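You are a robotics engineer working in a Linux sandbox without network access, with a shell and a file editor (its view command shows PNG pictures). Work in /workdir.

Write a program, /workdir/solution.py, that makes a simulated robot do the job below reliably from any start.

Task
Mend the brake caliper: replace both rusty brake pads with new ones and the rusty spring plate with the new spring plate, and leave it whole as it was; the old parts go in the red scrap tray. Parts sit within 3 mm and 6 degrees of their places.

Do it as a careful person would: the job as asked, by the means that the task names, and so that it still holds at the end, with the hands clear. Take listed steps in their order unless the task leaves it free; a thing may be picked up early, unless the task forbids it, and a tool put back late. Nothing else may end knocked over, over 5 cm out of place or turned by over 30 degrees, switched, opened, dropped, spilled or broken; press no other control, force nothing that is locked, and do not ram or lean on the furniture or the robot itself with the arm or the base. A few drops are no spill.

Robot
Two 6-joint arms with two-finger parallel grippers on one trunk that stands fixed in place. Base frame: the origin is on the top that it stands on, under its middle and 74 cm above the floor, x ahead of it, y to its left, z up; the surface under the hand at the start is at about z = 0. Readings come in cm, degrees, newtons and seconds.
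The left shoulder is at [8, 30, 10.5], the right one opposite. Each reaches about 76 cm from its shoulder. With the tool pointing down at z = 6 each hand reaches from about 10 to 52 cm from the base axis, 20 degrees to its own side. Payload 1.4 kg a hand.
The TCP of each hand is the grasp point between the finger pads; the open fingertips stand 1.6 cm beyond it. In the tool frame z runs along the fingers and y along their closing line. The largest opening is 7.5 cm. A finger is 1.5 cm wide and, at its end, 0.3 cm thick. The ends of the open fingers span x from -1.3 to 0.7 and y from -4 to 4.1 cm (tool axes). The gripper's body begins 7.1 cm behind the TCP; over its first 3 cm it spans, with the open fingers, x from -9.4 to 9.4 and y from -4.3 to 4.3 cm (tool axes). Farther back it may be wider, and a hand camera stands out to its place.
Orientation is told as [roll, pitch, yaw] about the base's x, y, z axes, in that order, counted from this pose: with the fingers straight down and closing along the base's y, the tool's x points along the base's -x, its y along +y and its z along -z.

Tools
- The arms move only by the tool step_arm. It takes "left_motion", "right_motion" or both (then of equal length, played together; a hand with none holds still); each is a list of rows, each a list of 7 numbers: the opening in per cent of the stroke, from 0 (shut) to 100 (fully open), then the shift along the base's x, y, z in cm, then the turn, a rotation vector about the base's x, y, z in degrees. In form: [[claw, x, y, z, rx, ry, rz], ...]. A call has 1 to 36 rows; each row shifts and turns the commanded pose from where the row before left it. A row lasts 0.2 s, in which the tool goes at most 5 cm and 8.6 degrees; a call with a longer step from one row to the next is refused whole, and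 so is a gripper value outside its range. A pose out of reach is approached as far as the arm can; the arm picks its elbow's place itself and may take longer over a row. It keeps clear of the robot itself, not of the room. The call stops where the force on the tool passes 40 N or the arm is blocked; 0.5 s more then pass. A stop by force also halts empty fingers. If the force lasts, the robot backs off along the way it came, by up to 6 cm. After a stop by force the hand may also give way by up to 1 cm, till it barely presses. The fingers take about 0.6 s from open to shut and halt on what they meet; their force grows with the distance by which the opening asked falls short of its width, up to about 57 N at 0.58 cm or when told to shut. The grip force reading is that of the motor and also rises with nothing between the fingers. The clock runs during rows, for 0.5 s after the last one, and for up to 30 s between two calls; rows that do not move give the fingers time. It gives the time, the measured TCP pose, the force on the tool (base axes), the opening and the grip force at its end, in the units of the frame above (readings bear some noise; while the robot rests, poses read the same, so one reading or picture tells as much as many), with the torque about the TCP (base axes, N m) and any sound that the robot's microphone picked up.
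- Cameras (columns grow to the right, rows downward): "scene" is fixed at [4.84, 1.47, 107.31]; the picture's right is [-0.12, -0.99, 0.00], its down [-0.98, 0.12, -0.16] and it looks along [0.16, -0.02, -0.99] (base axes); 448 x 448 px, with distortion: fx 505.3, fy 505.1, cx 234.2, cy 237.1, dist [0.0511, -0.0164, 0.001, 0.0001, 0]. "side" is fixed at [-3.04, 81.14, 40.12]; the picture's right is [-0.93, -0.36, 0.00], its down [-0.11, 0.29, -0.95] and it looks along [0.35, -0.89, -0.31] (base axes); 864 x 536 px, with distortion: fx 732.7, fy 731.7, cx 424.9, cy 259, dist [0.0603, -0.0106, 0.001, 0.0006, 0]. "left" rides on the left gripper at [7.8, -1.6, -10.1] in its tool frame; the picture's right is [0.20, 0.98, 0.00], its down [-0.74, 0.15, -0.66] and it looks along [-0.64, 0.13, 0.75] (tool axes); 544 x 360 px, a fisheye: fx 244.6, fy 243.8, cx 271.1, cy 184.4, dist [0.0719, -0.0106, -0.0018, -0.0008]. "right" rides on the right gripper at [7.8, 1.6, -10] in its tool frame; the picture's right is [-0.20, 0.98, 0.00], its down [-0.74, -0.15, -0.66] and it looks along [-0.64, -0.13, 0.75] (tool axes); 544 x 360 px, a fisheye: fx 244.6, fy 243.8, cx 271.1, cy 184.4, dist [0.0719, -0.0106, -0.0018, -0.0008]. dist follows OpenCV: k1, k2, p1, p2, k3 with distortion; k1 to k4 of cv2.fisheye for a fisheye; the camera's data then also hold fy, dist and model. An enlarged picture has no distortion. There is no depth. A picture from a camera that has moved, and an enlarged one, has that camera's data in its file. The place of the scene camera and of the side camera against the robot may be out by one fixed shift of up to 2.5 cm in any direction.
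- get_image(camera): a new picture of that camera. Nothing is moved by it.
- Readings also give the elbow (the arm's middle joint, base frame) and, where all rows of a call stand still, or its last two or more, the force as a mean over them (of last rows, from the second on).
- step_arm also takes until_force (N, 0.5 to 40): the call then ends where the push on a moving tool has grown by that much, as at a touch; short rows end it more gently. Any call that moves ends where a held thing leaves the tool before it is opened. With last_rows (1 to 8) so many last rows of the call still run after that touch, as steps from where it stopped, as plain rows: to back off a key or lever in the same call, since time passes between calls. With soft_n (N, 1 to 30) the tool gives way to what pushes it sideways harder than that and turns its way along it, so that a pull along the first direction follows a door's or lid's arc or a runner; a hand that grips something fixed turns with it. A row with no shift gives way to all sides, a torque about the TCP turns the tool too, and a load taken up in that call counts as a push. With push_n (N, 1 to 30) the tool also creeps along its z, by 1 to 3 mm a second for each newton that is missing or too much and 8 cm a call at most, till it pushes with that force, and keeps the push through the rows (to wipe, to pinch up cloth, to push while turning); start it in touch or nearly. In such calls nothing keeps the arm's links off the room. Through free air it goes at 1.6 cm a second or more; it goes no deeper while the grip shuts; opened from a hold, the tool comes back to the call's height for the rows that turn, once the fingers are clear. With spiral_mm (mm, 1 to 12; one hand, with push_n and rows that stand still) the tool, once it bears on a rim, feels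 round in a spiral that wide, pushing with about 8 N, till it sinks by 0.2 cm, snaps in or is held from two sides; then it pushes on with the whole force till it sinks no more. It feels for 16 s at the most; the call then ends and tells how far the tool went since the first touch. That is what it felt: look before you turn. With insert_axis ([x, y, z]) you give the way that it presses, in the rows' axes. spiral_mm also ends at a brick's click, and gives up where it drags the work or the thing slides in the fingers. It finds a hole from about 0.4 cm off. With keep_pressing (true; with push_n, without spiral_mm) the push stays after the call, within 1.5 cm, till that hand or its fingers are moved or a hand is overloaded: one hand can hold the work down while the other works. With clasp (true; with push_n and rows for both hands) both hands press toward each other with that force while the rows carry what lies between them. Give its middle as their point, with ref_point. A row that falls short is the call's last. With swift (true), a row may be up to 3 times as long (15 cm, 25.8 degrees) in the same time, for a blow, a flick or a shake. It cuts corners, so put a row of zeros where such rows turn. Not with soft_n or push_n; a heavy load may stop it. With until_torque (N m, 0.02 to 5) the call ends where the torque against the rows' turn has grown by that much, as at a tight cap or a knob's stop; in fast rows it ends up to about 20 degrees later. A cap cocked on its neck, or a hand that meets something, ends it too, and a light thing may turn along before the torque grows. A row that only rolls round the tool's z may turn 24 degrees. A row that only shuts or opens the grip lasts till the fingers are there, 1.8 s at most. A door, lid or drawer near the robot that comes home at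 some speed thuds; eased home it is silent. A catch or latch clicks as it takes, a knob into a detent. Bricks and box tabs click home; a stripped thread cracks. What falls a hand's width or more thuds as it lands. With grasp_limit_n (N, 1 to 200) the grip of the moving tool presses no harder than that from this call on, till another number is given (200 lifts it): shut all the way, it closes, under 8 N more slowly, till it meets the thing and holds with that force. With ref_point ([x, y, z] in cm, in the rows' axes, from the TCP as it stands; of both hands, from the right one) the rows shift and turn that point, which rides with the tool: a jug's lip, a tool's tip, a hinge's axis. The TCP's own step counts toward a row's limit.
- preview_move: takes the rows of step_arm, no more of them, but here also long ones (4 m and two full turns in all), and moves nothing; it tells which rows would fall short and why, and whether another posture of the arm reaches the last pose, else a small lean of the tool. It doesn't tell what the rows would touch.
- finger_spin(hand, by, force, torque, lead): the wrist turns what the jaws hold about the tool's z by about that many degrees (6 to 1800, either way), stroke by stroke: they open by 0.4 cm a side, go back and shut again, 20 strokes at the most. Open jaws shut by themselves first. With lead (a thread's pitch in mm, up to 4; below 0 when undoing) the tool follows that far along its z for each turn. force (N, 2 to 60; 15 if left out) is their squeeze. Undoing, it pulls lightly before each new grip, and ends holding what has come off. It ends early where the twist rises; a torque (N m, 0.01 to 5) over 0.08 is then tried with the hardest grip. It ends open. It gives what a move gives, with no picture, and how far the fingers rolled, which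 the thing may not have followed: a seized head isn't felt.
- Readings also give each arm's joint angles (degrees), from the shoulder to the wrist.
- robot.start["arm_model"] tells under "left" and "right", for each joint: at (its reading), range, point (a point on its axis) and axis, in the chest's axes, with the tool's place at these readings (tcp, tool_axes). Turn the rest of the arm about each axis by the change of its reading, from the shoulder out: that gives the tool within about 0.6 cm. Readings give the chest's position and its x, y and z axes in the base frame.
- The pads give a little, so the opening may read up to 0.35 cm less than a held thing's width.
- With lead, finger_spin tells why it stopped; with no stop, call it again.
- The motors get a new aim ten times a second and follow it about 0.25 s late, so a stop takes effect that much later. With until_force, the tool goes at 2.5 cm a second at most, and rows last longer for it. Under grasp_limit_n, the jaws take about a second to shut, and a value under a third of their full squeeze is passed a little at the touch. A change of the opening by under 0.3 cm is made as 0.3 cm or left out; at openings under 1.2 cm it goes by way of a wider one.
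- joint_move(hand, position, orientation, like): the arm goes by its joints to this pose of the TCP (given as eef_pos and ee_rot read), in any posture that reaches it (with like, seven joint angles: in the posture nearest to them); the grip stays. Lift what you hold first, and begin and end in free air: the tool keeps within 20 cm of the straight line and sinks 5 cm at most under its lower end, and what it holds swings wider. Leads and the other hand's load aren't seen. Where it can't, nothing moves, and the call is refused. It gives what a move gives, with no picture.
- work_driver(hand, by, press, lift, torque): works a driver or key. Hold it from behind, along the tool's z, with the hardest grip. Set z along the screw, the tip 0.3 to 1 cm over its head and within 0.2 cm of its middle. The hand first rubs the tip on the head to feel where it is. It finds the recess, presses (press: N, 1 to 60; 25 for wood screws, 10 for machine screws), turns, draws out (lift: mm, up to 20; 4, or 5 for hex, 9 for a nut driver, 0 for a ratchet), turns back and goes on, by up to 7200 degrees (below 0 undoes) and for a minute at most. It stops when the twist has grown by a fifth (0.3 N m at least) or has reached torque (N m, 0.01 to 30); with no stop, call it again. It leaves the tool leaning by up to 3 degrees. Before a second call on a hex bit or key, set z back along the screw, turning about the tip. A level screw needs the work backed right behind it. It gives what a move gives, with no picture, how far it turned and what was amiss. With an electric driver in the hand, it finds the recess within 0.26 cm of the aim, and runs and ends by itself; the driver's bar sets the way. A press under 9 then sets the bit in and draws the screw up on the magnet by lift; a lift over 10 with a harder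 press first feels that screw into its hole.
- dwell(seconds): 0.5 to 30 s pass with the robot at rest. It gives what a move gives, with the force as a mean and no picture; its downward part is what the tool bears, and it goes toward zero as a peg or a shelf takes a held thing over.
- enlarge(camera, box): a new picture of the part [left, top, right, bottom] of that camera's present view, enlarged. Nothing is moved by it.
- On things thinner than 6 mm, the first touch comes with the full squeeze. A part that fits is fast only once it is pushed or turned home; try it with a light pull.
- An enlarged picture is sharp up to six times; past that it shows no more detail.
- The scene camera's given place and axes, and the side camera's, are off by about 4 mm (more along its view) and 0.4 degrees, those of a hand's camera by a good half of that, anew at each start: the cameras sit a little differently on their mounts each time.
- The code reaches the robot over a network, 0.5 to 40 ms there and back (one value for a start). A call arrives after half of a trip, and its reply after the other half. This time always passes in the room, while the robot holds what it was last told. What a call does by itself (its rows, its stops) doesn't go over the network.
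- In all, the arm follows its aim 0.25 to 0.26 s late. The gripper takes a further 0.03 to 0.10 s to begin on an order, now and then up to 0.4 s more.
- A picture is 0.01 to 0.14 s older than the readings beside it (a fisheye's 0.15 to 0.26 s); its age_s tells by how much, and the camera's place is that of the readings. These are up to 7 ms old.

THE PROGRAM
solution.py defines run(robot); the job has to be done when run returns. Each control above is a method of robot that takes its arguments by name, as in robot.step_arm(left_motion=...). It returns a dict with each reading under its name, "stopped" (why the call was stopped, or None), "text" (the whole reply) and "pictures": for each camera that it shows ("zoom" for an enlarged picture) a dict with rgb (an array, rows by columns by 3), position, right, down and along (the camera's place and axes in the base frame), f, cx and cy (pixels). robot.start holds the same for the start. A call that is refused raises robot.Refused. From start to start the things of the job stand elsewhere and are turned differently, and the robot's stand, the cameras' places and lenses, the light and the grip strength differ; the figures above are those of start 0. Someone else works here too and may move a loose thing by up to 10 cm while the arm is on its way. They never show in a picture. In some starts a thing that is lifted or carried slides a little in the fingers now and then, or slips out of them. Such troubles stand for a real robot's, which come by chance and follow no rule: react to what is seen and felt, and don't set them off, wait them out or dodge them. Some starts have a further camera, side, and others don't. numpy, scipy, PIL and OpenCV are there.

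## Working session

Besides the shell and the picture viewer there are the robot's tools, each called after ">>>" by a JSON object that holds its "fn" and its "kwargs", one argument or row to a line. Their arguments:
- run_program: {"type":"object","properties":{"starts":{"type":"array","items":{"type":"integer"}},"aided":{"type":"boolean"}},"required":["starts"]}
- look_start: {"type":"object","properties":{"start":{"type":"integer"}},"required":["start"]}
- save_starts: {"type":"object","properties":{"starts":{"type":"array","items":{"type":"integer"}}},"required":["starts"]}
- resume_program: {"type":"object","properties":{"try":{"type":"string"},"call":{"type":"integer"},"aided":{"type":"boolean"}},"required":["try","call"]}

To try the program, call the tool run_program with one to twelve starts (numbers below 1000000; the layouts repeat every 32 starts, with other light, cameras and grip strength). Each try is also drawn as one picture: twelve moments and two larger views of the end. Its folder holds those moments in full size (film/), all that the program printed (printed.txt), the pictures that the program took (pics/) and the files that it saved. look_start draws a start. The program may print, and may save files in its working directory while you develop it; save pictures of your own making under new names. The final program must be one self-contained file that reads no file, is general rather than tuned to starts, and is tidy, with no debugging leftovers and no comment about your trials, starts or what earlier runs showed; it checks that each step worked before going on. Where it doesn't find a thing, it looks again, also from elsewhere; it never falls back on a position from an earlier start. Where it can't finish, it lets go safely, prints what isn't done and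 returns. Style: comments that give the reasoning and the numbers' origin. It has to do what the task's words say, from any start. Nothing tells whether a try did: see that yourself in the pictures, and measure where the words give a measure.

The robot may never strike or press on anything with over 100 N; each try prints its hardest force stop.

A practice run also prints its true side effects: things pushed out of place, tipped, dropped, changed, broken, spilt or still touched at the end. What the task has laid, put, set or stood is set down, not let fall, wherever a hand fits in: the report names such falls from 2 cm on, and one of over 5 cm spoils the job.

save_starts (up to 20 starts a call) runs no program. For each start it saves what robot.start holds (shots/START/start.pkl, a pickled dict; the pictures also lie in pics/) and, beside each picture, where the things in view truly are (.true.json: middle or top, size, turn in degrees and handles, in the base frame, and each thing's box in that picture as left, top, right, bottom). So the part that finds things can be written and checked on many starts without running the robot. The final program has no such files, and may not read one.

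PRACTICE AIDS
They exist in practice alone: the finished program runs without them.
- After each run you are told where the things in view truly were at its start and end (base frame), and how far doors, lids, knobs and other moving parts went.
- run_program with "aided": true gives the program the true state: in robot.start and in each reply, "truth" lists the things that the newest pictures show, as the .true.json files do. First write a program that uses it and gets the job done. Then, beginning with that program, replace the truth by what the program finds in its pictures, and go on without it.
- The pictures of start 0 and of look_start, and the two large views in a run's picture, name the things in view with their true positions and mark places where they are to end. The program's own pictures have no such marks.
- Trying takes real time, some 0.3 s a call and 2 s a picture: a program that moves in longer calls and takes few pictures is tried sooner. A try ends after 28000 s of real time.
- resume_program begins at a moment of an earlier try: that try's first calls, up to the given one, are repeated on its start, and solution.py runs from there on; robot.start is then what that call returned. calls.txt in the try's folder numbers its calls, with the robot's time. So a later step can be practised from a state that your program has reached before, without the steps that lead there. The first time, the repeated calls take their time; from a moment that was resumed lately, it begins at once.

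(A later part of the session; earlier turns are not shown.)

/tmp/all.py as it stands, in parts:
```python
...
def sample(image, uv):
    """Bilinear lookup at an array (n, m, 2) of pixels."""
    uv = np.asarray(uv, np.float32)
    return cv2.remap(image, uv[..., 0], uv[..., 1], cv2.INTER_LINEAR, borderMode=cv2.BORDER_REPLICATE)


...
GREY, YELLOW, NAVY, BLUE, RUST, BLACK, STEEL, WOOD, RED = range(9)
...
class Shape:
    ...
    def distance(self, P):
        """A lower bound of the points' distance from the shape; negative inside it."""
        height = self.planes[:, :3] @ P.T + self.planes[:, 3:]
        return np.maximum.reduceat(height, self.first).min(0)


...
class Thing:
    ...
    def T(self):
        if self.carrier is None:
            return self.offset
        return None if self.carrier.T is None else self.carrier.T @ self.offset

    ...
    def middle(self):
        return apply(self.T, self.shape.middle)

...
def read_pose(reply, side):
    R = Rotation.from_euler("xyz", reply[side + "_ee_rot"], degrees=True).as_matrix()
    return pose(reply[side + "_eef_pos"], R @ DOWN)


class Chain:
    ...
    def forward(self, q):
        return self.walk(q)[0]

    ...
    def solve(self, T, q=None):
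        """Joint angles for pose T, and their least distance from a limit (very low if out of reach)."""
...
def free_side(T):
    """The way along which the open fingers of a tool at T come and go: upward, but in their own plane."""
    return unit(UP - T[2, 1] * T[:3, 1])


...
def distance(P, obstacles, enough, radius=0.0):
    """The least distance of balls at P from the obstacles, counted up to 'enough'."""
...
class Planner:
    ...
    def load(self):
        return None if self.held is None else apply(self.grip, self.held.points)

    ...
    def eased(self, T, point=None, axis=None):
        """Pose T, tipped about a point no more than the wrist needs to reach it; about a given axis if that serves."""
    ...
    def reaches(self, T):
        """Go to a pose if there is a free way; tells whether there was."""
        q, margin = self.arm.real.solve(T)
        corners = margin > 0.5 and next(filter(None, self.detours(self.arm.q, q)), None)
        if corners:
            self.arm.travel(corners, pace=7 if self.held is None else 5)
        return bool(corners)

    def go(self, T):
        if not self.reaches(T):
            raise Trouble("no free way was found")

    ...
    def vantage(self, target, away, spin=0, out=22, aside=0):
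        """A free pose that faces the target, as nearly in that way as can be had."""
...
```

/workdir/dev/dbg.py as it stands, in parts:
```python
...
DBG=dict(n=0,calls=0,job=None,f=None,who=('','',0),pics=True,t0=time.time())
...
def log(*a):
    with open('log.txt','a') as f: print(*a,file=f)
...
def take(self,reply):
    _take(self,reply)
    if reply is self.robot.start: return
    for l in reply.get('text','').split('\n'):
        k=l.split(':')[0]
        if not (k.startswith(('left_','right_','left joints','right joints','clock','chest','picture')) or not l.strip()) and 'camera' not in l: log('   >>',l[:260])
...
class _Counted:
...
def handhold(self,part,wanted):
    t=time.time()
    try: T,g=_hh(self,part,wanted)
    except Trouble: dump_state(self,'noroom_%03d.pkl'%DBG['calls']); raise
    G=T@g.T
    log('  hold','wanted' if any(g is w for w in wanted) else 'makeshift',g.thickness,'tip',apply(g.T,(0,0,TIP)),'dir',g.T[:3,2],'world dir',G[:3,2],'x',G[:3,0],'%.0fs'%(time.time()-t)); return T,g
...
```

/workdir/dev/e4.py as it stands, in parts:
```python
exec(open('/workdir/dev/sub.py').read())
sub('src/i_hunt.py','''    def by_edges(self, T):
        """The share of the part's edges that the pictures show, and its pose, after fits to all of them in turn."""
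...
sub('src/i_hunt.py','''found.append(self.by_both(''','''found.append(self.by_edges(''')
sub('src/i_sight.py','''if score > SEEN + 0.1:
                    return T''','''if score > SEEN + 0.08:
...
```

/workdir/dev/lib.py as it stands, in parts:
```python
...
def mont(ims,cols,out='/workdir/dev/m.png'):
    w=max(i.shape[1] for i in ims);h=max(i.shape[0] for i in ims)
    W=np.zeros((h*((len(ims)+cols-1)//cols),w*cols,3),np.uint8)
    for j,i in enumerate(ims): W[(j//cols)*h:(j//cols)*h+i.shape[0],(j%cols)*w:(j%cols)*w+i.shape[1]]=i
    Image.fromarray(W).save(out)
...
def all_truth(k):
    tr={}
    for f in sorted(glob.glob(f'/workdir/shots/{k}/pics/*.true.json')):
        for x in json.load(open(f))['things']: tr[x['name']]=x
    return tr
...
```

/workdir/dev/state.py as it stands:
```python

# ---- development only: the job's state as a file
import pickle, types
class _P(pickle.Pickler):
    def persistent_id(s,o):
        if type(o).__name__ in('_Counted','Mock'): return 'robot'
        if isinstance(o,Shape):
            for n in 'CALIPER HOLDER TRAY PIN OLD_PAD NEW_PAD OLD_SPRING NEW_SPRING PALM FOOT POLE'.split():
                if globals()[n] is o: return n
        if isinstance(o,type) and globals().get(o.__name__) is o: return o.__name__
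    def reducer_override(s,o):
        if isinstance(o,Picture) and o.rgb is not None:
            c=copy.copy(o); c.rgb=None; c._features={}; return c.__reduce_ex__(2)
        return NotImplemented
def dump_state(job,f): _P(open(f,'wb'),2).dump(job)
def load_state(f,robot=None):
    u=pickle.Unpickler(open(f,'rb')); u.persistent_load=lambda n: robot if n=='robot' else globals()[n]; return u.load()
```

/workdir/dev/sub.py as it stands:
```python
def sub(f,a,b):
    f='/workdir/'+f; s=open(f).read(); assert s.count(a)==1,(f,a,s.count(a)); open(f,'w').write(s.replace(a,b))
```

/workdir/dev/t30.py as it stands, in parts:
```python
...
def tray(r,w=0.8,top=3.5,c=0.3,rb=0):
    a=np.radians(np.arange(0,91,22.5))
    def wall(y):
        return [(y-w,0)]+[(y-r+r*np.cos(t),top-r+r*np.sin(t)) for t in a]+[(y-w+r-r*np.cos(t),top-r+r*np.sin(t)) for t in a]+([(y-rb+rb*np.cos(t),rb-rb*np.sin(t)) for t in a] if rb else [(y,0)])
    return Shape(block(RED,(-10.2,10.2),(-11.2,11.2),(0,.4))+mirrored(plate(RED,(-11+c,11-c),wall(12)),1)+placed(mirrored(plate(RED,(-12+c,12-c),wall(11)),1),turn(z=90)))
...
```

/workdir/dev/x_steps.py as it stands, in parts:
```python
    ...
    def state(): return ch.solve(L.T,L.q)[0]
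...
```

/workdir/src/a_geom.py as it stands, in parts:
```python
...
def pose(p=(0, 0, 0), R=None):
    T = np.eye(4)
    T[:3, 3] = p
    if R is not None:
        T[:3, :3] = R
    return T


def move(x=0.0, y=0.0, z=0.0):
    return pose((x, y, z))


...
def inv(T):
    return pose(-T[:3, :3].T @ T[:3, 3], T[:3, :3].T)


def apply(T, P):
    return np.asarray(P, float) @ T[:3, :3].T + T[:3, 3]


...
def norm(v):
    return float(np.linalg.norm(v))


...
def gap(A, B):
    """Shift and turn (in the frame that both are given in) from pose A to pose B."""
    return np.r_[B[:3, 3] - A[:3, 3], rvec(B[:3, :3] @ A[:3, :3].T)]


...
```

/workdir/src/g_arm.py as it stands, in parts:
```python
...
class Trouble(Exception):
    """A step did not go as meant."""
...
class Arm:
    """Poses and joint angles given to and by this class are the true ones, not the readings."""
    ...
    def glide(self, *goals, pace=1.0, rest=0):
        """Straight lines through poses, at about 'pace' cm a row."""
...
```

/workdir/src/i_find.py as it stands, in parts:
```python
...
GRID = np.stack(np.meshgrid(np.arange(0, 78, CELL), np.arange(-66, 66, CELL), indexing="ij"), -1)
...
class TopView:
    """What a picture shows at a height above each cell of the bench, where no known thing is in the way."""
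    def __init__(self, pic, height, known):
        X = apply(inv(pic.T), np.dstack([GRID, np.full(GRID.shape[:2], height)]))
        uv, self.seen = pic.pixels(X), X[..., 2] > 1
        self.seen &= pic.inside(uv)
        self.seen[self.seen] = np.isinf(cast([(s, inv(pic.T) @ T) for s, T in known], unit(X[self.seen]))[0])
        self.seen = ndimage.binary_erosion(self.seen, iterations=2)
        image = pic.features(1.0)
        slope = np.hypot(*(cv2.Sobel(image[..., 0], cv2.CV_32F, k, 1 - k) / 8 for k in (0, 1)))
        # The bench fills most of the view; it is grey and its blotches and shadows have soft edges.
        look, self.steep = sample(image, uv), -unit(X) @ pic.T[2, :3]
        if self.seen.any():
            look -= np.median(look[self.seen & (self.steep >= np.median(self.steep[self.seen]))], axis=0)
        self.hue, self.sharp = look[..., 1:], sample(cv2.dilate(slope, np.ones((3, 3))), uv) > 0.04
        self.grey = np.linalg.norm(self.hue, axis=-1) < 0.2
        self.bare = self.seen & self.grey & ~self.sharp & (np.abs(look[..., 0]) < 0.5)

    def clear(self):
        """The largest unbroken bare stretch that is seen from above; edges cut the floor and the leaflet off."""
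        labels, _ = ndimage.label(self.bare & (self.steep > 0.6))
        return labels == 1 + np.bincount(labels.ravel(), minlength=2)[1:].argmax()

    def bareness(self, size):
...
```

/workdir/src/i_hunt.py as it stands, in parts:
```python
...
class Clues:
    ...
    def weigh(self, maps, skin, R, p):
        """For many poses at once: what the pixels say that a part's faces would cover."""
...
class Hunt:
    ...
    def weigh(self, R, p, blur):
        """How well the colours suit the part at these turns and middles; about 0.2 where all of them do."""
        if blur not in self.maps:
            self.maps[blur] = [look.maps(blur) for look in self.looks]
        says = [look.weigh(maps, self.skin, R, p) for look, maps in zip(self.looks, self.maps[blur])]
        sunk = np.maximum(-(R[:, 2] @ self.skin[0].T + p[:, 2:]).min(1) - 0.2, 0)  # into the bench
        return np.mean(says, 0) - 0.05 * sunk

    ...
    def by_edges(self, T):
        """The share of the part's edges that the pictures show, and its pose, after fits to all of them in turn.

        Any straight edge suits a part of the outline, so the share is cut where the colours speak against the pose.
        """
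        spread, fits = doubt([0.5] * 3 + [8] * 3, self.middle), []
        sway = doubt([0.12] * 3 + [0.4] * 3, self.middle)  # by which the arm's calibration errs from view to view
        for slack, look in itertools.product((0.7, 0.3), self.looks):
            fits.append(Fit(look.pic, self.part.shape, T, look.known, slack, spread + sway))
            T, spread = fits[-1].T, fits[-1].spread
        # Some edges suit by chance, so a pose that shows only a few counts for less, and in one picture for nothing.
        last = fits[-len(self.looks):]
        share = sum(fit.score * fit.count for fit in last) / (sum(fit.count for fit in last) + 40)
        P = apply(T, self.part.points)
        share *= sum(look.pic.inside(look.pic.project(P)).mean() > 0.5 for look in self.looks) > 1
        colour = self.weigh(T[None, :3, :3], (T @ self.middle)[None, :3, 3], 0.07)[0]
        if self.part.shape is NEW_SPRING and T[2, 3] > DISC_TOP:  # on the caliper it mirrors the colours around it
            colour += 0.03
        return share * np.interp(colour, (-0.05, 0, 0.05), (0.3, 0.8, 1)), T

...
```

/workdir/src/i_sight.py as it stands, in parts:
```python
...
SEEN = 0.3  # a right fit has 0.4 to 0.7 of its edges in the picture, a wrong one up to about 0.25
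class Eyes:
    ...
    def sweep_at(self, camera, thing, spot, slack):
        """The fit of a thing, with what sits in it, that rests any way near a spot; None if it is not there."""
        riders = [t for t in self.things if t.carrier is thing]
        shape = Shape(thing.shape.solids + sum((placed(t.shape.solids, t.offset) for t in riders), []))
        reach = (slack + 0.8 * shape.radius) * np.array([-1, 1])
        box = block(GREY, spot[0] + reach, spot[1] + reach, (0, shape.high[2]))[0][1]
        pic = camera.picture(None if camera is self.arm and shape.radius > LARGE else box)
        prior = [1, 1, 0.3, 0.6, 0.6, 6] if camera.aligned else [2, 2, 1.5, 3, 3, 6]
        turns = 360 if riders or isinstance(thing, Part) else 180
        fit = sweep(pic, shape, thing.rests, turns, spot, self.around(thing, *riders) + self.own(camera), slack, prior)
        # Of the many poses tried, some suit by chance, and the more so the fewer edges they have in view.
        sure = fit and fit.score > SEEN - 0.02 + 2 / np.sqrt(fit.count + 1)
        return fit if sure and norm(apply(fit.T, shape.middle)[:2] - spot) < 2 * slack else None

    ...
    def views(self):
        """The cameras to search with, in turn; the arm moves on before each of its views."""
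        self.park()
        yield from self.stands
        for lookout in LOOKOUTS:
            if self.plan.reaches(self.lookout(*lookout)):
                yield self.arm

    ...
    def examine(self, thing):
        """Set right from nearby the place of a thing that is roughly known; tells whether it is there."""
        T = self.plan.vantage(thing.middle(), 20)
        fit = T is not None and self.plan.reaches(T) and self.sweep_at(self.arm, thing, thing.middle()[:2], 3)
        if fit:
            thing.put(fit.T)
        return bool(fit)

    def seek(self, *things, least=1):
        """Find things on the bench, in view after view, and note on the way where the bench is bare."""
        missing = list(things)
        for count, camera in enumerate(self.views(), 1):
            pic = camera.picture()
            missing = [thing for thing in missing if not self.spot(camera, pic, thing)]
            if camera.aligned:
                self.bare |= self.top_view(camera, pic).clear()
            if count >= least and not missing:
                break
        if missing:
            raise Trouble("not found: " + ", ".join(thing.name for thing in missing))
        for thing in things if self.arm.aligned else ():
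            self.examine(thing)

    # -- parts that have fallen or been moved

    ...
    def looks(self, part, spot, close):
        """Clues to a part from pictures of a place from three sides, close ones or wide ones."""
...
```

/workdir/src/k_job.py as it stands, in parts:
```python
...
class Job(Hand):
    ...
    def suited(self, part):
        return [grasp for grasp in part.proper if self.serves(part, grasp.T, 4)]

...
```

```bash
cd /workdir; sed -n '/===== seek tray/,/===== remove_pin/p' runs/036_start225/log.txt | cut -c1-200; sed -n '312,325p' runs/036_start225/log.txt | cut -c1-200; grep -v "stops so far" runs/036_start225/log.txt | sed -n '464,490p' | cut -c1-170; python3 - <<'E'
exec(open('/workdir/dev/lib.py').read()); exec(open('/workdir/dev/state.py').read())
print(sorted(glob.glob('runs/036_start240/state*')))
j=load_state('runs/036_start240/state_378.pkl')
s=j.bench.spring
print(s.T[:3,3], j.arm.drift, j.arm.error)
for M in s.twins:
  for g in s.proper:
    for z in (0,2.6,4.5):
        q,m=j.arm.real.solve(move(z=z)@s.T@M@g.T)
        if m>0: print(z,q,m)
print(j.arm.real.low,j.arm.real.high)
E
sed -n '383,390p' runs/036_start240/calls.txt | cut -c1-300
```

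```text
===== seek tray pad holder new spring plate #52 213s
    reaches   travel T [-40.01 -10.42  28.03] e [0.06 0.03 0.03] [-0.1  0.1 -0. ] f [-1.  0.  3.] w 7.49  #53
  f022_view
  f023_TRAY SWEEP scene [ 35. -18.] 0.18 288 [34.84  1.85 -0.01] yaw 1 tilt 0 30.0s
  f024_HOLDER SWEEP scene [48. 16.] 0.21 684 [55.68 27.27  0.03] yaw -21 tilt 0 10.3s
  f025_HOLDER SWEEP scene [51.5 29. ] 0.22 796 [54.47 24.42 -0.03] yaw 156 tilt 0 10.2s
  f026_NEW_SPRING SWEEP scene [14.5  3. ] 0.19 100 [ 9.   19.77  2.28] yaw -159 tilt 108 6.0s
  f027_NEW_SPRING SWEEP scene [11.5 -5. ] 0.17 81 [ 7.64 -7.79  3.03] yaw 12 tilt 148 6.7s
  f028_NEW_SPRING SWEEP scene [35. 60.] 0.28 106 [34.21 47.73  1.53] yaw -174 tilt 108 8.4s
  f029_view
  f030_TRAY SWEEP side [ 28.5 -22.5] 0.68 868 [ 32.47 -23.98  -0.43] yaw 90 tilt 0 22.3s
     bareness 0.78
  f031_NEW_SPRING SWEEP side [56. 28.] 0.16 386 [55.6  23.09  3.27] yaw 28 tilt 149 7.3s
  f032_NEW_SPRING SWEEP side [51. -6.] 0.21 436 [48.23 -1.04  1.86] yaw 16 tilt 108 5.4s
  f033_NEW_SPRING SWEEP side [17.   3.5] 0.45 12 [12.79 14.34  3.32] yaw 36 tilt 148 5.1s
    reaches   travel T [-30.22  -3.28  28.05] e [ 0.08 -0.02  0.05] [ 0.2 -0.   0.1] f [-1.  3.  5.] w 7.49  #66
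  f034_view
  f035_HOLDER SWEEP hand [30. 32.] 0.29 564 [27.25 33.68 -0.03] yaw 125 tilt 0 2.5s
  f036_HOLDER SWEEP hand [72.5 18. ] 0.20 680 [83.85 18.27  0.01] yaw -0 tilt 0 3.6s
  f037_NEW_SPRING SWEEP hand [59.  32.5] 0.43 280 [59.14 30.9   3.28] yaw -104 tilt 148 7.2s
     bareness 0.77
    reaches   travel T [ -4.72 -11.24  28.04] e [-0.02 -0.09  0.04] [-0.1 -0.  -0.2] f [ 0.  0. -1.] w 7.49  #72
  f038_view
  f039_HOLDER SWEEP hand [26.5 38. ] 0.66 368 [27.52 33.75 -0.08] yaw -60 tilt 0 1.5s
     bareness 0.74
    reaches   travel T [-13.5   -3.85  27.97] e [-0.03  0.04 -0.03] [-0.2  0.  -0. ] f [ 1. -1. -2.] w 7.49  #76
  f040_view
    reaches   travel T [-18.94  -2.29  28.07] e [ 0.02 -0.09  0.07] [-0.1  0.   0.1] f [1. 2. 5.] w 7.49  #79
  f041_view
    reaches   travel T [-15.25  -3.28  27.81] e [ 0.   -0.12 -0.19] [-0.2 -0.1 -0. ] f [1. 2. 5.] w 7.49  #82
  f042_view
    reaches   travel T [22.15 -1.42 18.76] e [-0.05  0.14  0.12] [ 0.5  0.1 -0.7] f [-8. -3. -4.] w 7.49  #85
  f043_TRAY SWEEP hand [ 32.46 -23.98] 0.73 394 [ 33.05 -24.71   0.22] yaw 90 tilt 1 2.5s
    reaches   travel T [-25.11  -9.86  19.54] e [ 0.09 -0.09 -0.09] [ 0.1 -0.6 -0.3] f [-3.  2.  3.] w 7.49  #88
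  f044_HOLDER SWEEP hand [27.52 33.74] 0.60 909 [27.37 33.88 -0.13] yaw 120 tilt 0 1.9s
    reaches   travel T [-23.87  18.42  19.2 ] e [-0.05  0.05  0.05] [ 0.2 -0.4  1.2] f [-0. -8. -5.] w 7.49  #91
  f045_NEW_SPRING SWEEP hand [58.27 31.11] 0.24 242 [63.86 29.75  3.35] yaw -85 tilt 148 2.6s
  -> [('tray', [33.0, -24.7, 0.2], 90), ('pad holder', [27.4, 33.9, -0.1], 120), ('new spring plate', [59.1, 30.9, 3.3], -104)] [[-1.8, -0.6, -1.8], [-1.2, 0.1, -2.0]]
===== remove_pin pin #93 442s
===== fit_spring new spring plate #345 773s
===== pick new spring plate  #345 773s
  hold makeshift 1.8 tip [-0.    3.22  0.93] dir [-0.   -0.97  0.26] world dir [ 0.67 -0.15 -0.73] x [-0.71  0.16 -0.69] 8s
   >> stops so far: 1, the hardest at 40 N
   >> stopped in row 26 (left hand): the force on the tool passed its limit at 40 N (the readings are from after the stop); the commanded pose is now the measured one
TROUBLE the move was stopped: stopped in row 26 (left hand): the force on the tool passed its limit at 40 N (the readings are from after the stop); the commanded pose is now the measured one @sail,pla
    reaches   travel T [-25.21  24.9   17.38] e [-0.34 -0.12  7.54] [2.3 0.9 0.9] f [1. 8. 3.] w 3.38  #346
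===== withdraw #346 790s
===== relocate new spring plate #346 790s
   >> stops so far: 1, the hardest at 40 N
    reaches   travel T [-28.09  22.99  15.78] e [-0.32 -0.21  0.18] [0.6 0.6 0.1] f [ 5. -9. -5.] w 3.38  #347
   >> stops so far: 1, the hardest at 40 N
   >> stops so far: 1, the hardest at 40 N
    reaches   travel T [-27.99  23.36  15.91] e [-0.22  0.16  0.31] [ 0.1  0.5 -0.5] f [-2.  6.  2.] w 3.38  #350
===== fit_pin pin #525 1352s
===== pick pin  #525 1352s
  hold wanted 1.26 tip [ 1.46  0.   -0.5 ] dir [ 0.12  0.   -0.99] world dir [ 0.02  0.17 -0.99] x [-0.1  -0.98 -0.17] 0s
    reaches   travel T [-51.28 -20.71   6.46] e [-0.03 -0.35  0.17] [0.1 0.6 0.3] f [-0. -0.  3.] w 3.04  #526
  f111_PIN sight 0.51 315 [-0.08 -0.35 -0.01 -0.02 -0.   -0.2 ]
    settle    glide  T [-50.95 -20.11   4.32] e [ 0.17 -0.1  -0.06] [0.1 0.  0.1] f [-0. -1.  3.] w 3.04  #529
    settle    glide  T [-51.04 -20.1    4.37] e [ 0.08 -0.09 -0.01] [ 0.  -0.1  0.2] f [ 3. -1. -2.] w 3.04  #530
    settle    glide  T [-51.12 -20.09   4.38] e [-0.   -0.08 -0.  ] [ 0.1 -0.2  0.2] f [ 5. -1. -2.] w 3.04  #531
    close_on  push   T [-50.85 -20.12   3.08] e [ 0.27 -0.06 -0.01] [ 0.  -0.5 -0. ] f [-1. -0.  2.] w 3.04  #532
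    close_on  push   T [-50.74 -20.11   1.97] e [ 0.38 -0.1   0.19] [ 0.  -0.5 -0. ] f [-3. -1. 12.] w 3.0  #533
    pick      lift   H [-49.95 -20.24   1.36] e [-0.02 -0.05 -0.02] [0.1 0.3 0. ] f [-1.  0. -4.] w 1.14  #535
    pick      lift   H [-49.89 -20.27   2.12] e [ 0.04 -0.08 -0.  ] [0.  0.1 0. ] f [ 0.  1. -4.] w 1.14  #536
    pick      lift   H [-49.91 -20.2    2.88] e [ 0.01 -0.    0.  ] [ 0.   0.2 -0.1] f [-0. -0. -3.] w 1.14  #537
    pick      lift   H [-49.84 -20.23   3.59] e [ 0.08 -0.04 -0.04] [0.  0.1 0. ] f [-0. -1. -4.] w 1.14  #538
  f112_PIN <genexpr> 0.79 333 [-0.2   0.02  0.36  0.    0.18 -0.13]
  grip change NOT SEEN
    reaches   travel H [ 7.19  2.89 13.37] e [ 0.2  -0.05 -0.04] [ 0.1  0.6 -0.4] f [8. 6. 3.] w 1.14  #542
  f113_CALIPER sight_caliper 0.53 648 [ 0.07  0.    0.06  0.06 -0.02 -0.14]
TROUBLE a pose is out of reach @fit_pin,thread_pin,glide,angles #544
===== withdraw #544 1386s
    withdraw  glide  H [ 7.31  2.78 13.37] e [ 0.14 -0.14 -0.03] [-0.   0.  -0.2] f [-2.  1. -3.] w 1.14  #545
===== fit_pin pin #545 1387s
  f114_PIN <genexpr> 0.54 338 [-0.27  0.    0.42  0.    1.86  0.1 ]
  f115_PIN <genexpr> 0.55 337 [-0.27 -0.    0.24 -0.   -5.87  0.14]
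  grip change [ 0.21  0.   -0.41 -0.02  2.13 -0.13]
    reaches   travel H [ 7.07  2.81 13.32] e [ 0.07 -0.11 -0.08] [-0.1 -0.   0.1] f [8. 6. 4.] w 1.14  #548
  f116_CALIPER sight_caliper 0.58 612 [ 0.03 -0.01  0.03  0.06 -0.03  0.01]
['runs/036_start240/state_072.pkl', 'runs/036_start240/state_107.pkl', 'runs/036_start240/state_144.pkl', 'runs/036_start240/state_174.pkl', 'runs/036_start240/state_207.pkl', 'runs/036_start240/state_250.pkl', 'runs/036_start240/state_294.pkl', 'runs/036_start240/state_360.pkl', 'runs/036_start240/state_512.pkl', 'runs/036_start240/state_569.pkl']
383 545.6 s step_arm
384 546.4 s step_arm
385 547.1 s step_arm
386 547.8 s step_arm
387 548.6 s step_arm
388 554.7 s step_arm
389 555.9 s dwell
390 556.0 s enlargeTraceback (most recent call last):
  File "<stdin>", line 3, in <module>
  File "<string>", line 17, in load_state
FileNotFoundError: [Errno 2] No such file or directory: 'runs/036_start240/state_378.pkl'
```

```bash
cd /workdir; cat > dev/t55.py <<'E'
exec(open('/workdir/dev/lib.py').read())
import re
N={'NEW_SPRING':'new spring plate','HOLDER':'pad holder','TRAY':'red scrap tray'}
rows=[]
for d in sorted(glob.glob('runs/0[23][0-9]_start*')):
    if not os.path.exists(d+'/log.txt'): continue
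    L=open(d+'/log.txt').read(); m=re.search(r'===== seek tray.*?\n(.*?)===== remove_pin',L,re.S)
    if not m: continue
    k=int(d.split('start')[1])%32; tr=all_truth(k); lines=m.group(1).split('\n'); ex=set()
    for i,l in enumerate(lines):
        g=re.match(r'\s+(f\d+)_(\w+) SWEEP (\w+) \[(.*?)\] ([\d.]+) (\d+) \[(.*?)\] yaw (\S+) tilt (\d+)',l)
        if not g: continue
        p=np.array(g[7].split(),float); t=tr.get(N[g[2]])
        if t is None: continue
        c=np.array(t.get('centre',t.get('top'))[:2]); b=re.search(r'bareness ([\d.]+)',lines[i+1])
        examine='travel' in lines[i-1]
        rows.append((d[5:],g[2],g[3],examine,float(g[5]),int(g[6]),norm(p[:2]-c),int(g[9]),b and float(b[1]),p))
        if examine: ex.add(g[2])
    if len(ex)<3: print(d,'not examined',set(N)-ex,[np.round(tr[N[n]]['centre'][:2]) for n in set(N)-ex if N[n] in tr])
for n in N:
    R=[r for r in rows if r[1]==n]; mar=lambda r: r[4]-(.28+2/np.sqrt(r[5]+1))
    print(n)
    print(' false wide',[(round(mar(r),2),r[7],r[8]) for r in sorted([r for r in R if r[6]>5 and not r[3]],key=lambda r:-mar(r))[:10]])
    print(' true wide',[round(mar(r),2) for r in sorted([r for r in R if r[6]<=5 and not r[3]],key=mar)[:25]])
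    print(' examine',[(r[0],round(mar(r),2),round(r[6])) for r in sorted([r for r in R if r[3]],key=mar)[:6]])
E
python3 dev/t55.py 2>&1 | cut -c1-330
```

```text
runs/023_start37 not examined {'NEW_SPRING', 'TRAY', 'HOLDER'} [array([16.,  7.]), array([ 35., -24.]), array([31., 26.])]
runs/023_start41 not examined {'NEW_SPRING', 'TRAY', 'HOLDER'} [array([15.,  0.]), array([ 63., -42.]), array([ 20., -16.])]
runs/024_start67 not examined {'NEW_SPRING', 'TRAY', 'HOLDER'} [array([18.,  1.]), array([ 63., -42.]), array([ 20., -20.])]
runs/024_start73 not examined {'NEW_SPRING', 'TRAY', 'HOLDER'} [array([15.,  0.]), array([ 63., -42.]), array([ 20., -16.])]
runs/024_start80 not examined {'NEW_SPRING', 'TRAY', 'HOLDER'} [array([12., 19.]), array([ 56., -42.]), array([14., -7.])]
runs/025_start100 not examined {'NEW_SPRING', 'TRAY', 'HOLDER'} [array([35., -8.]), array([ 56., -42.]), array([ 10., -14.])]
runs/025_start102 not examined {'NEW_SPRING', 'TRAY', 'HOLDER'} [array([47., 19.]), array([ 35., -24.]), array([36., 30.])]
runs/025_start104 not examined {'NEW_SPRING', 'TRAY', 'HOLDER'} [array([11., 11.]), array([ 63., -42.]), array([18., -6.])]
runs/025_start106 not examined {'NEW_SPRING', 'TRAY', 'HOLDER'} [array([42., 47.]), array([ 35., -24.]), array([27., 22.])]
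runs/025_start111 not examined {'NEW_SPRING', 'TRAY', 'HOLDER'} [array([16., 20.]), array([ 35., -24.]), array([33., 30.])]
runs/025_start113 not examined {'NEW_SPRING', 'TRAY', 'HOLDER'} [array([15.,  5.]), array([ 63., -42.]), array([ 17., -14.])]
runs/025_start115 not examined {'NEW_SPRING', 'TRAY', 'HOLDER'} [array([23., 38.]), array([ 35., -24.]), array([37., 30.])]
runs/025_start118 not examined {'NEW_SPRING', 'TRAY', 'HOLDER'} [array([21., 34.]), array([ 35., -24.]), array([35., 25.])]
runs/025_start124 not examined {'NEW_SPRING', 'TRAY', 'HOLDER'} [array([30., 46.]), array([ 35., -24.]), array([24., 32.])]
runs/025_start96 not examined {'NEW_SPRING', 'TRAY', 'HOLDER'} [array([17., 20.]), array([ 35., -24.]), array([41., 26.])]
runs/025_start97 not examined {'NEW_SPRING', 'TRAY', 'HOLDER'} [array([27., 52.]), array([ 35., -24.]), array([29., 34.])]
runs/025_start98 not examined {'NEW_SPRING', 'TRAY', 'HOLDER'} [array([39., 43.]), array([ 35., -24.]), array([24., 24.])]
runs/026_start129 not examined {'NEW_SPRING', 'TRAY', 'HOLDER'} [array([27., 52.]), array([ 35., -24.]), array([29., 34.])]
runs/026_start131 not examined {'NEW_SPRING', 'TRAY', 'HOLDER'} [array([18.,  1.]), array([ 63., -42.]), array([ 20., -20.])]
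runs/026_start136 not examined {'NEW_SPRING', 'TRAY', 'HOLDER'} [array([11., 11.]), array([ 63., -42.]), array([18., -6.])]
runs/026_start138 not examined {'NEW_SPRING', 'TRAY', 'HOLDER'} [array([42., 47.]), array([ 35., -24.]), array([27., 22.])]
runs/026_start140 not examined {'NEW_SPRING', 'TRAY', 'HOLDER'} [array([22.,  5.]), array([ 63., -42.]), array([28., -8.])]
runs/026_start142 not examined {'NEW_SPRING', 'TRAY', 'HOLDER'} [array([39., 37.]), array([ 35., -24.]), array([42., 24.])]
runs/026_start145 not examined {'NEW_SPRING', 'TRAY', 'HOLDER'} [array([15.,  5.]), array([ 63., -42.]), array([ 17., -14.])]
runs/026_start148 not examined {'NEW_SPRING', 'TRAY', 'HOLDER'} [array([43.,  3.]), array([ 56., -28.]), array([12., -7.])]
runs/026_start150 not examined {'NEW_SPRING', 'TRAY', 'HOLDER'} [array([21., 34.]), array([ 35., -24.]), array([35., 25.])]
runs/026_start152 not examined {'NEW_SPRING', 'TRAY', 'HOLDER'} [array([47., 38.]), array([ 35., -24.]), array([34., 29.])]
runs/026_start155 not examined {'NEW_SPRING', 'TRAY', 'HOLDER'} [array([48., 40.]), array([ 35., -24.]), array([32., 27.])]
runs/026_start158 not examined {'NEW_SPRING', 'TRAY', 'HOLDER'} [array([16., 22.]), array([ 35., -24.]), array([40., 26.])]
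runs/027_start28 not examined {'NEW_SPRING', 'TRAY', 'HOLDER'} [array([30., 46.]), array([ 35., -24.]), array([24., 32.])]
runs/027_start30 not examined {'NEW_SPRING', 'TRAY', 'HOLDER'} [array([16., 22.]), array([ 35., -24.]), array([40., 26.])]
runs/027_start5 not examined {'NEW_SPRING', 'TRAY', 'HOLDER'} [array([16.,  7.]), array([ 35., -24.]), array([31., 26.])]
runs/027_start9 not examined {'NEW_SPRING', 'TRAY', 'HOLDER'} [array([15.,  0.]), array([ 63., -42.]), array([ 20., -16.])]
runs/028_start15 not examined {'NEW_SPRING'} [array([16., 20.])]
runs/028_start22 not examined {'NEW_SPRING'} [array([21., 34.])]
runs/028_start28 not examined {'HOLDER'} [array([24., 32.])]
runs/028_start3 not examined {'HOLDER'} [array([ 20., -20.])]
runs/028_start30 not examined {'NEW_SPRING'} [array([16., 22.])]
runs/029_start15 not examined {'NEW_SPRING'} [array([16., 20.])]
runs/029_start22 not examined {'NEW_SPRING'} [array([21., 34.])]
runs/029_start3 not examined {'HOLDER'} [array([ 20., -20.])]
runs/030_start173 not examined {'HOLDER'} [array([ 20., -14.])]
runs/030_start179 not examined {'NEW_SPRING'} [array([23., 38.])]
runs/030_start185 not examined {'NEW_SPRING'} [array([ 9., 12.])]
runs/032_start196 not examined {'HOLDER'} [array([ 10., -14.])]
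runs/032_start205 not examined {'HOLDER'} [array([ 20., -14.])]
runs/032_start214 not examined {'NEW_SPRING'} [array([21., 34.])]
runs/036_start224 not examined {'NEW_SPRING'} [array([17., 20.])]
runs/036_start227 not examined {'HOLDER'} [array([ 20., -20.])]
runs/036_start232 not examined {'NEW_SPRING'} [array([11., 11.])]
runs/036_start237 not examined {'HOLDER'} [array([ 20., -14.])]
runs/036_start243 not examined {'NEW_SPRING'} [array([23., 38.])]
runs/036_start249 not examined {'NEW_SPRING'} [array([ 9., 12.])]
NEW_SPRING
 false wide [(np.float64(0.06), 0, 0.69), (np.float64(0.03), 148, 0.77), (np.float64(0.03), 0, None), (np.float64(0.0), 149, None), (np.float64(-0.02), 148, None), (np.float64(-0.04), 0, None), (np.float64(-0.04), 149, None), (np.float64(-0.04), 0, None), (np.float64(-0.06), 148, None), (np.float64(-0.07), 108, None)]
 true wide [np.float64(-0.27), np.float64(-0.2), np.float64(-0.07), np.float64(-0.07), np.float64(0.12), np.float64(0.13), np.float64(0.14), np.float64(0.14), np.float64(0.15), np.float64(0.15), np.float64(0.16), np.float64(0.16), np.float64(0.17), np.float64(0.19), np.float64(0.19), np.float64(0.2), np.float64(0.2), np.float64(
 examine [('036_start225', np.float64(-0.17), 43), ('029_start30', np.float64(-0.1), 19), ('030_start186', np.float64(0.1), 0), ('036_start240', np.float64(0.12), 1), ('030_start176', np.float64(0.12), 1), ('030_start191', np.float64(0.14), 1)]
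HOLDER
 false wide [(np.float64(-0.13), 0, None), (np.float64(-0.13), 0, None), (np.float64(-0.15), 0, None), (np.float64(-0.16), 0, None), (np.float64(-0.18), 0, None), (np.float64(-0.18), 0, None), (np.float64(-0.18), 0, None), (np.float64(-0.19), 0, None), (np.float64(-0.19), 0, None), (np.float64(-0.2), 0, None)]
 true wide [np.float64(-0.07), np.float64(0.09), np.float64(0.13), np.float64(0.14), np.float64(0.15), np.float64(0.16), np.float64(0.17), np.float64(0.17), np.float64(0.18), np.float64(0.18), np.float64(0.19), np.float64(0.19), np.float64(0.19), np.float64(0.2), np.float64(0.2), np.float64(0.21), np.float64(0.21), np.float64(0.
 examine [('036_start224', np.float64(0.09), 1), ('030_start191', np.float64(0.1), 1), ('036_start235', np.float64(0.12), 0), ('036_start230', np.float64(0.13), 1), ('032_start202', np.float64(0.13), 1), ('028_start14', np.float64(0.14), 0)]
TRAY
 false wide [(np.float64(-0.01), 1, None), (np.float64(-0.01), 2, None), (np.float64(-0.03), 1, None), (np.float64(-0.04), 0, None), (np.float64(-0.11), 0, None), (np.float64(-0.14), 0, None), (np.float64(-0.15), 2, None), (np.float64(-0.15), 0, None), (np.float64(-0.15), 0, None), (np.float64(-0.16), 1, None)]
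 true wide [np.float64(-0.21), np.float64(-0.2), np.float64(-0.19), np.float64(-0.18), np.float64(-0.16), np.float64(-0.15), np.float64(-0.14), np.float64(-0.14), np.float64(-0.13), np.float64(-0.11), np.float64(-0.06), np.float64(-0.06), np.float64(-0.05), np.float64(-0.03), np.float64(-0.03), np.float64(-0.02), np.float64(-0.0
 examine [('030_start186', np.float64(-0.09), 1), ('030_start183', np.float64(-0.06), 1), ('029_start5', np.float64(0.0), 1), ('030_start189', np.float64(0.01), 1), ('028_start30', np.float64(0.04), 1), ('030_start173', np.float64(0.07), 2)]
```

```bash
cd /workdir; python3 - <<'E'
exec(open('/workdir/dev/lib.py').read())
ims=[np.array(Image.open(f)) for f in ['runs/036_start225/f034_view.jpg','runs/036_start225/f037_NEW_SPRING.jpg','runs/036_start225/f045_NEW_SPRING.jpg']]
mont(ims,3,'/workdir/dev/m2.png')
exec(open('/workdir/dev/state.py').read())
j=load_state('runs/036_start240/state_360.pkl')
s=j.bench.spring
print(s.T[:3,3], j.arm.drift, j.arm.error)
for M in s.twins:
  for g in s.proper:
    for z in (0,2.6,4.5):
        q,m=j.arm.real.solve(move(z=z)@s.T@M@g.T)
        if m>0: print(z,q,m)
print(j.arm.real.low,j.arm.real.high)
E
sed -n '/===== fit_spring/,/===== pick new spring/p' runs/036_start240/log.txt | head -32 | cut -c1-170
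```

```text
[13.52 19.27  0.09] [-0.11 -0.36  0.84 -0.74  0.21 -0.49] [ -0.68   0.03   0.26  -2.86  -0.5   -3.28  -0.05  -0.14   0.03   0.67  -0.02  -0.01  -0.07   0.06  -0.45  -0.08   0.     0.02  -0.11   0.27   0.09   0.04  32.64 -22.68
 -45.55]
0 [ 80.33  47.03  58.41  58.91  80.18 -31.37] 26.232844931867483
2.6 [ 80.31  47.26  52.11  64.99  80.18 -31.39] 20.147678109067115
4.5 [ 80.29  48.13  46.21  70.02  80.17 -31.41] 15.118607511696311
0 [ 79.48  42.77  66.48  51.79  77.84 -31.53] 33.35482581438506
2.6 [ 79.46  42.45  61.11  57.48  77.84 -31.56] 27.66071482270253
4.5 [ 79.44  42.71  56.33  61.99  77.83 -31.57] 23.14701470308748
0 [ 81.15  52.19  48.75  66.74  82.46 -31.09] 18.39766018936973
2.6 [ 81.12  53.45  40.5   73.75  82.45 -31.11] 10.238367262943015
4.5 [ 81.11  55.94  31.38  80.37  82.45 -31.13] 1.118574691527499
0 [ 80.33  47.03  58.41  58.91  80.18 -31.37] 26.23284493186751
2.6 [ 80.31  47.26  52.11  64.99  80.18 -31.39] 20.1476781090671
4.5 [ 80.29  48.13  46.21  70.02  80.17 -31.41] 15.118607511696311
0 [ 79.48  42.77  66.48  51.79  77.84 -31.53] 33.35482581438506
2.6 [ 79.46  42.45  61.11  57.48  77.84 -31.56] 27.66071482270253
4.5 [ 79.44  42.71  56.33  61.99  77.83 -31.57] 23.14701470308748
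0 [ 81.15  52.19  48.75  66.74  82.46 -31.09] 18.39766018936973
2.6 [ 81.12  53.45  40.5   73.75  82.45 -31.11] 10.238367262943015
4.5 [ 81.11  55.94  31.38  80.37  82.45 -31.13] 1.118574691527499
[-148.68  -87.97   30.26  -90.86    1.5  -121.28] [172.32 118.03 175.26  85.14 177.5  114.72]
===== fit_spring new spring plate #360 729s
===== pick new spring plate  #360 729s
===== fit_spring new spring plate #378 765s
===== pick new spring plate  #378 765s
===== fit_spring new spring plate #396 803s
===== pick new spring plate  #396 803s
===== fit_spring new spring plate #414 842s
===== pick new spring plate  #414 842s
===== fit_spring new spring plate #432 880s
===== pick new spring plate  #432 880s
===== fit_spring new spring plate #451 919s
===== pick new spring plate  #451 919s
===== fit_spring new spring plate #470 957s
===== pick new spring plate  #470 957s
```

View /workdir/dev/m2.png

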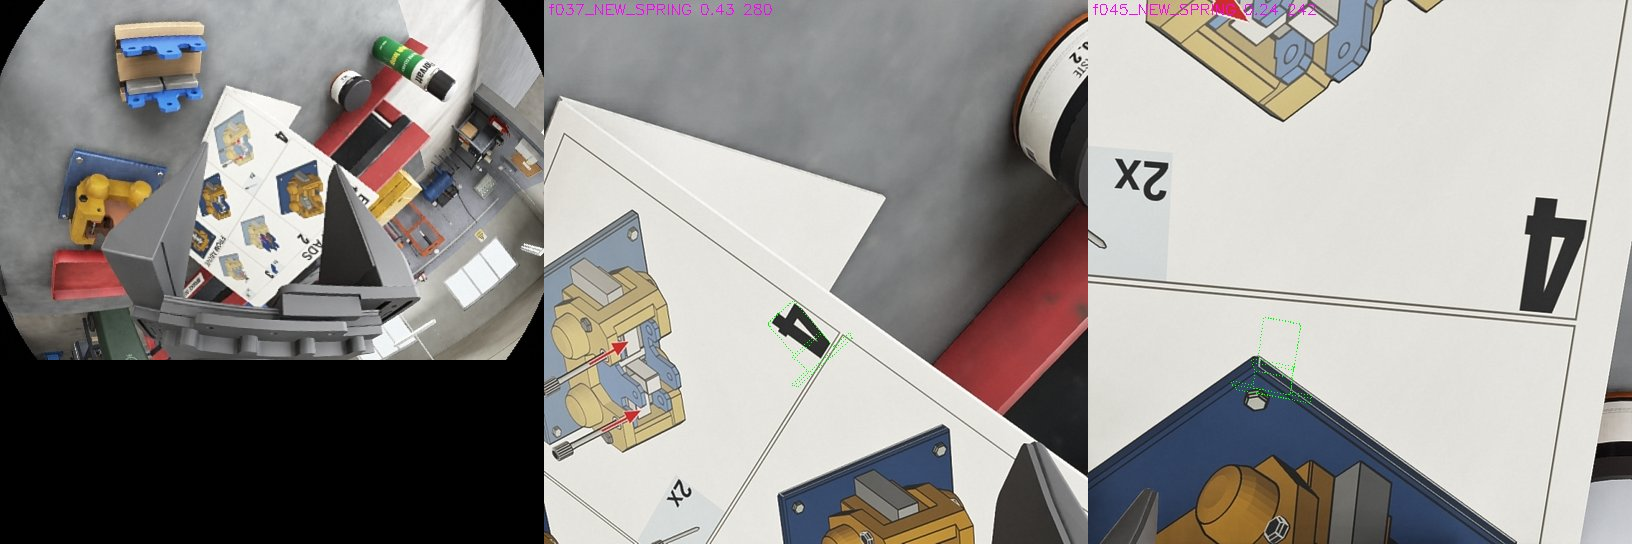

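```bash
cd /workdir; cat > /tmp/e1.py <<'E'
exec(open('dev/sub.py').read())
sub('src/i_find.py','''        self.hue, self.sharp = look[..., 1:], sample(cv2.dilate(slope, np.ones((3, 3))), uv) > 0.04
        self.grey = np.linalg.norm(self.hue, axis=-1) < 0.2
''','''        self.look, self.hue = look, look[..., 1:]
        self.sharp = sample(cv2.dilate(slope, np.ones((3, 3))), uv) > 0.04
        self.grey = np.linalg.norm(self.hue, axis=-1) < 0.2
''')
sub('src/i_find.py','''        labels, _ = ndimage.label(self.bare & (self.steep > 0.6))
        return labels == 1 + np.bincount(labels.ravel(), minlength=2)[1:].argmax()
''','''        # The floor may be only a fifth lighter than the bench, and a little warmer; shadows leave the hue as it is.
        step = np.linalg.norm(ndimage.gaussian_gradient_magnitude(self.look * (1, 3, 3), 1, axes=(0, 1)), axis=-1)
        bare = self.bare & (self.steep > 0.6)
        labels, _ = ndimage.label(bare & (step < 0.045))
        largest = labels == 1 + np.bincount(labels.ravel(), minlength=2)[1:].argmax()
        return ndimage.binary_dilation(largest, iterations=2, mask=bare)
''')
sub('src/i_sight.py','''        # Of the many poses tried, some suit by chance, and the more so the fewer edges they have in view.
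        sure = fit and fit.score > SEEN - 0.02 + 2 / np.sqrt(fit.count + 1)
''','''        # Of the many poses tried, some suit by chance: the more so, the fewer edges they have in view,
        # and most of all for steel, which has no colour to tell it from the leaflet's lettering.
        sure = fit and fit.score > SEEN - 0.02 + 2 / np.sqrt(fit.count + 1) + 0.08 * (thing.colour == STEEL)
''')
sub('src/i_sight.py','''        """Set right from nearby the place of a thing that is roughly known; tells whether it is there."""
        T = self.plan.vantage(thing.middle(), 20)
        fit = T is not None and self.plan.reaches(T) and self.sweep_at(self.arm, thing, thing.middle()[:2], 3)
        if fit:
''','''        """Set right from nearby the place of a thing that is roughly known.

        Tells whether it is there; None if the hand cannot get near.
        """
        T = self.plan.vantage(thing.middle(), 20)
        if T is None or not self.plan.reaches(T):
            return None
        fit = self.sweep_at(self.arm, thing, thing.middle()[:2], 3)
        if fit:
''')
sub('src/i_sight.py','''        missing = list(things)
        for count''','''        missing, unchecked = list(things), things if self.arm.aligned else ()
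        for count''')
sub('src/i_sight.py','''            if count >= least and not missing:
                break
        if missing:
            raise Trouble("not found: " + ", ".join(thing.name for thing in missing))
        for thing in things if self.arm.aligned else ():
            self.examine(thing)
''','''            if count >= least and not missing:
                # A coloured thing is sure even if too little of it shows from nearby; steel has to be borne out.
                missing = unchecked = [t for t in unchecked if self.examine(t) is False and t.colour == STEEL]
                if not missing:
                    break
        if missing:
            raise Trouble("not found: " + ", ".join(thing.name for thing in missing))
''')
sub('src/i_hunt.py','''        colour = self.weigh(T[None''','''        for shape, M in self.looks[0].known:  # the other of a pair is not the one sought
            if shape is self.part.shape and (shape.distance(apply(inv(M), P)) < 0.15).mean() > 0.6:
                share = 0.0
        colour = self.weigh(T[None''')
E
python3 /tmp/e1.py; python3 -c "import scipy; print(scipy.__version__)"; cat dev/resume.py; cat > dev/t56.py <<'E'
exec(open('/workdir/dev/lib.py').read())
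D=pickle.load(open('dev/views.pkl','rb'))
G=np.dstack([GRID,np.zeros(GRID.shape[:2])]); R=[]
for d,vs in D:
    C=vs[-1]['C']; yl=apply(inv(C),G)[...,1]
    if apply(inv(C),(0,0,0))[1]>0: yl=-yl
    u=np.zeros(yl.shape,bool)
    for v in vs:
        t=TopView.__new__(TopView); t.__dict__=dict(v['tv'],look=v['look'].astype(np.float32)); u|=t.clear()
    R.append((u.sum(),(u&(yl<-42.5)).sum()))
R=np.array(R); print(R[:,0].mean(),R[:,0].min(),R[:,1].max())
E
python3 dev/t56.py
```

```text
1.16.1


# ---- development only: go on from a saved state
def run(robot):
    DBG['t0']=time.time(); robot=_Counted(robot); j=DBG['job']=load_state('/workdir/runs/032_start202/state_333.pkl',robot)
    j.arm.lens=Picture(pickle.load(open('/workdir/shots/10/start.pkl','rb'))['pictures'][j.arm.side]) if 0 else j.arm.lens
    j.arm.take(robot.start); j.arm.aim=read_pose(robot.start,j.arm.side); j.arm.opening=j.arm.width; b=j.bench
    b.spring.trail.append(b.spring.T); b.spring.put(j.caliper.T@move(.88,.29,13.65))
    j.relocate(b.spring,patient=True); j.persist(Job.fit_spring,b.spring)
    for p in b.pins: j.persist(Job.fit_pin,p)
    j.stand_back()
12480.311688311689 7336 0
```

```bash
cd /workdir; python3 - <<'E'
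exec(open('dev/sub.py').read())
sub('src/i_find.py','''        step = np.linalg.norm(ndimage.gaussian_gradient_magnitude(self.look * (1, 3, 3), 1, axes=(0, 1)), axis=-1)
        bare = self.bare & (self.steep > 0.6)
        labels, _ = ndimage.label(bare & (step < 0.045))
''','''        steps = [k * ndimage.gaussian_gradient_magnitude(self.look[..., i], 1) for i, k in enumerate((1, 3, 3))]
        bare = self.bare & (self.steep > 0.6)
        labels, _ = ndimage.label(bare & (np.linalg.norm(steps, axis=0) < 0.045))
''')
E
python3 dev/t56.py; cat > dev/resume.py <<'E'


# ---- development only: go on from a saved state
def run(robot):
    DBG['t0']=time.time(); robot=_Counted(robot); j=DBG['job']=load_state('/workdir/runs/036_start240/state_360.pkl',robot)
    a=j.arm; a.take(robot.start); a.aim=read_pose(robot.start,a.side); a.opening=a.width; b=j.bench
    a.aim=load_state('/workdir/runs/036_start240/state_360.pkl',robot).arm.aim
    _sail=Arm.sail
    def sail(self,path,rest=0):
        _sail(self,path,rest); qa=self.chain.solve(self.aim,self.reading)[0]
        log('      miss',path[-1]-self.q,'drift',self.drift,'aim-read',qa-self.reading, gap(self.aim,self.chain.forward(self.reading)))
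    Arm.sail=sail
    T,g=j.handhold(b.spring,j.suited(b.spring)); a.opening=g.opening; G=T@g.T; s=free_side(G)
    j.plan.go(j.plan.eased(pose(4.5*s)@G))
    for k in range(10): a.glide(pose(2.6*s)@G)
    log(a.text)
    for k in range(3): a.glide(pose(2.6*s)@move(0,-4,0)@G)
    for k in range(3): a.glide(pose(2.6*s)@move(0,-8,0)@G)
    for k in range(3): a.glide(pose(2.6*s)@move(8,-4,0)@G)
    for k in range(3): a.glide(pose(2.6*s)@move(10,0,0)@G)
E
dev/mk.sh src/*.py dev/state.py dev/dbg.py dev/resume.py
```

```text
12203.194805194806 7047 0
```

>>> {"fn": "resume_program", "kwargs": {
  "try": "036_start240",
  "call": 360
}}

```text
start 240: the program crashed; ended at 521 s after 20 calls; force stops 0; side effects: none; picture: runs/037_start240/film.png
truly, at the start (base frame, cm): new blue brake pad middle [15.8, -9.5, 4.8], turned -61.0 degrees; new blue brake pad middle [13.1, -4.6, 4.8], turned 119.0 degrees; new spring plate middle [12.0, 19.0, 1.7], turned 114.0 degrees; pad pin middle [29.4, -25.6, 8.4], turned -45.0 degrees; pad pin middle [34.8, -20.2, 8.4], turned -45.0 degrees; rusty brake pad middle [32.8, -23.6, 7.2], turned -45.0 degrees; rusty brake pad middle [30.2, -21.0, 7.2], turned 135.0 degrees; rusty spring plate middle [31.5, -22.3, 8.9], turned -45.0 degrees; red scrap tray inside top [56.2, -42.1, 0.4], turned -45.0 degrees; pad paste tub middle [26.2, 31.8, 2.8], turned -57.0 degrees; caliper cleaner aerosol middle [17.7, 41.7, 10.0], turned -37.0 degrees; pad holder middle [14.5, -7.0, 1.2], turned -61.0 degrees; red scrap tray middle [56.2, -42.1, 1.8], turned -45.0 degrees; leaflet middle [58.1, -5.0, 13.3], turned -47.0 degrees; sleeve case middle [67.5, 46.5, 16.8], turned 140.0 degrees; sleeve case lid middle [66.5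, 45.4, 22.3], turned to -0.0 degrees (shut 0.0, open 105.0)
truly, at the end (base frame, cm): new blue brake pad middle [32.7, -23.6, 7.2], turned -45.0 degrees; new blue brake pad middle [30.2, -21.0, 7.2], turned 135.0 degrees; new spring plate middle [12.0, 19.0, 1.7], turned 114.0 degrees; pad pin middle [26.1, -3.3, 0.5], turned 140.0 degrees; pad pin middle [26.0, -41.2, 0.5], turned -115.0 degrees; rusty brake pad middle [64.1, -42.0, 1.2], turned -45.0 degrees; rusty brake pad middle [56.1, -49.3, 1.2], turned 135.0 degrees; rusty spring plate middle [47.5, -40.9, 2.1], turned -45.0 degrees; red scrap tray inside top [56.2, -42.1, 0.4], turned -45.0 degrees; pad paste tub middle [26.2, 31.8, 2.8], turned -57.0 degrees; caliper cleaner aerosol middle [17.7, 41.7, 10.0], turned -37.0 degrees; pad holder middle [14.4, -6.9, 1.2], turned -60.0 degrees; leaflet middle [58.1, -5.0, 13.3], turned -47.0 degrees
truly, parts that move: sleeve case lid turns from 0 (shut) to 105 (open) degrees: -0 at the start, -0 to -0 on the way, -0 at the end
Traceback (most recent call last):
  File "solution.py", line 2499, in run
    for k in range(3): a.glide(pose(2.6*s)@move(10,0,0)@G)
                       ~~~~~~~^^^^^^^^^^^^^^^^^^^^^^^^^^^^
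  File "solution.py", line 978, in glide
    path.append(self.angles(nudge(last, d * k / n), path[-1]))
                ~~~~~~~~~~~^^^^^^^^^^^^^^^^^^^^^^^^^^^^^^^^^^
  File "solution.py", line 968, in angles
    raise Trouble("a pose is out of reach")
<run_path>.Trouble: a pose is out of reach
```

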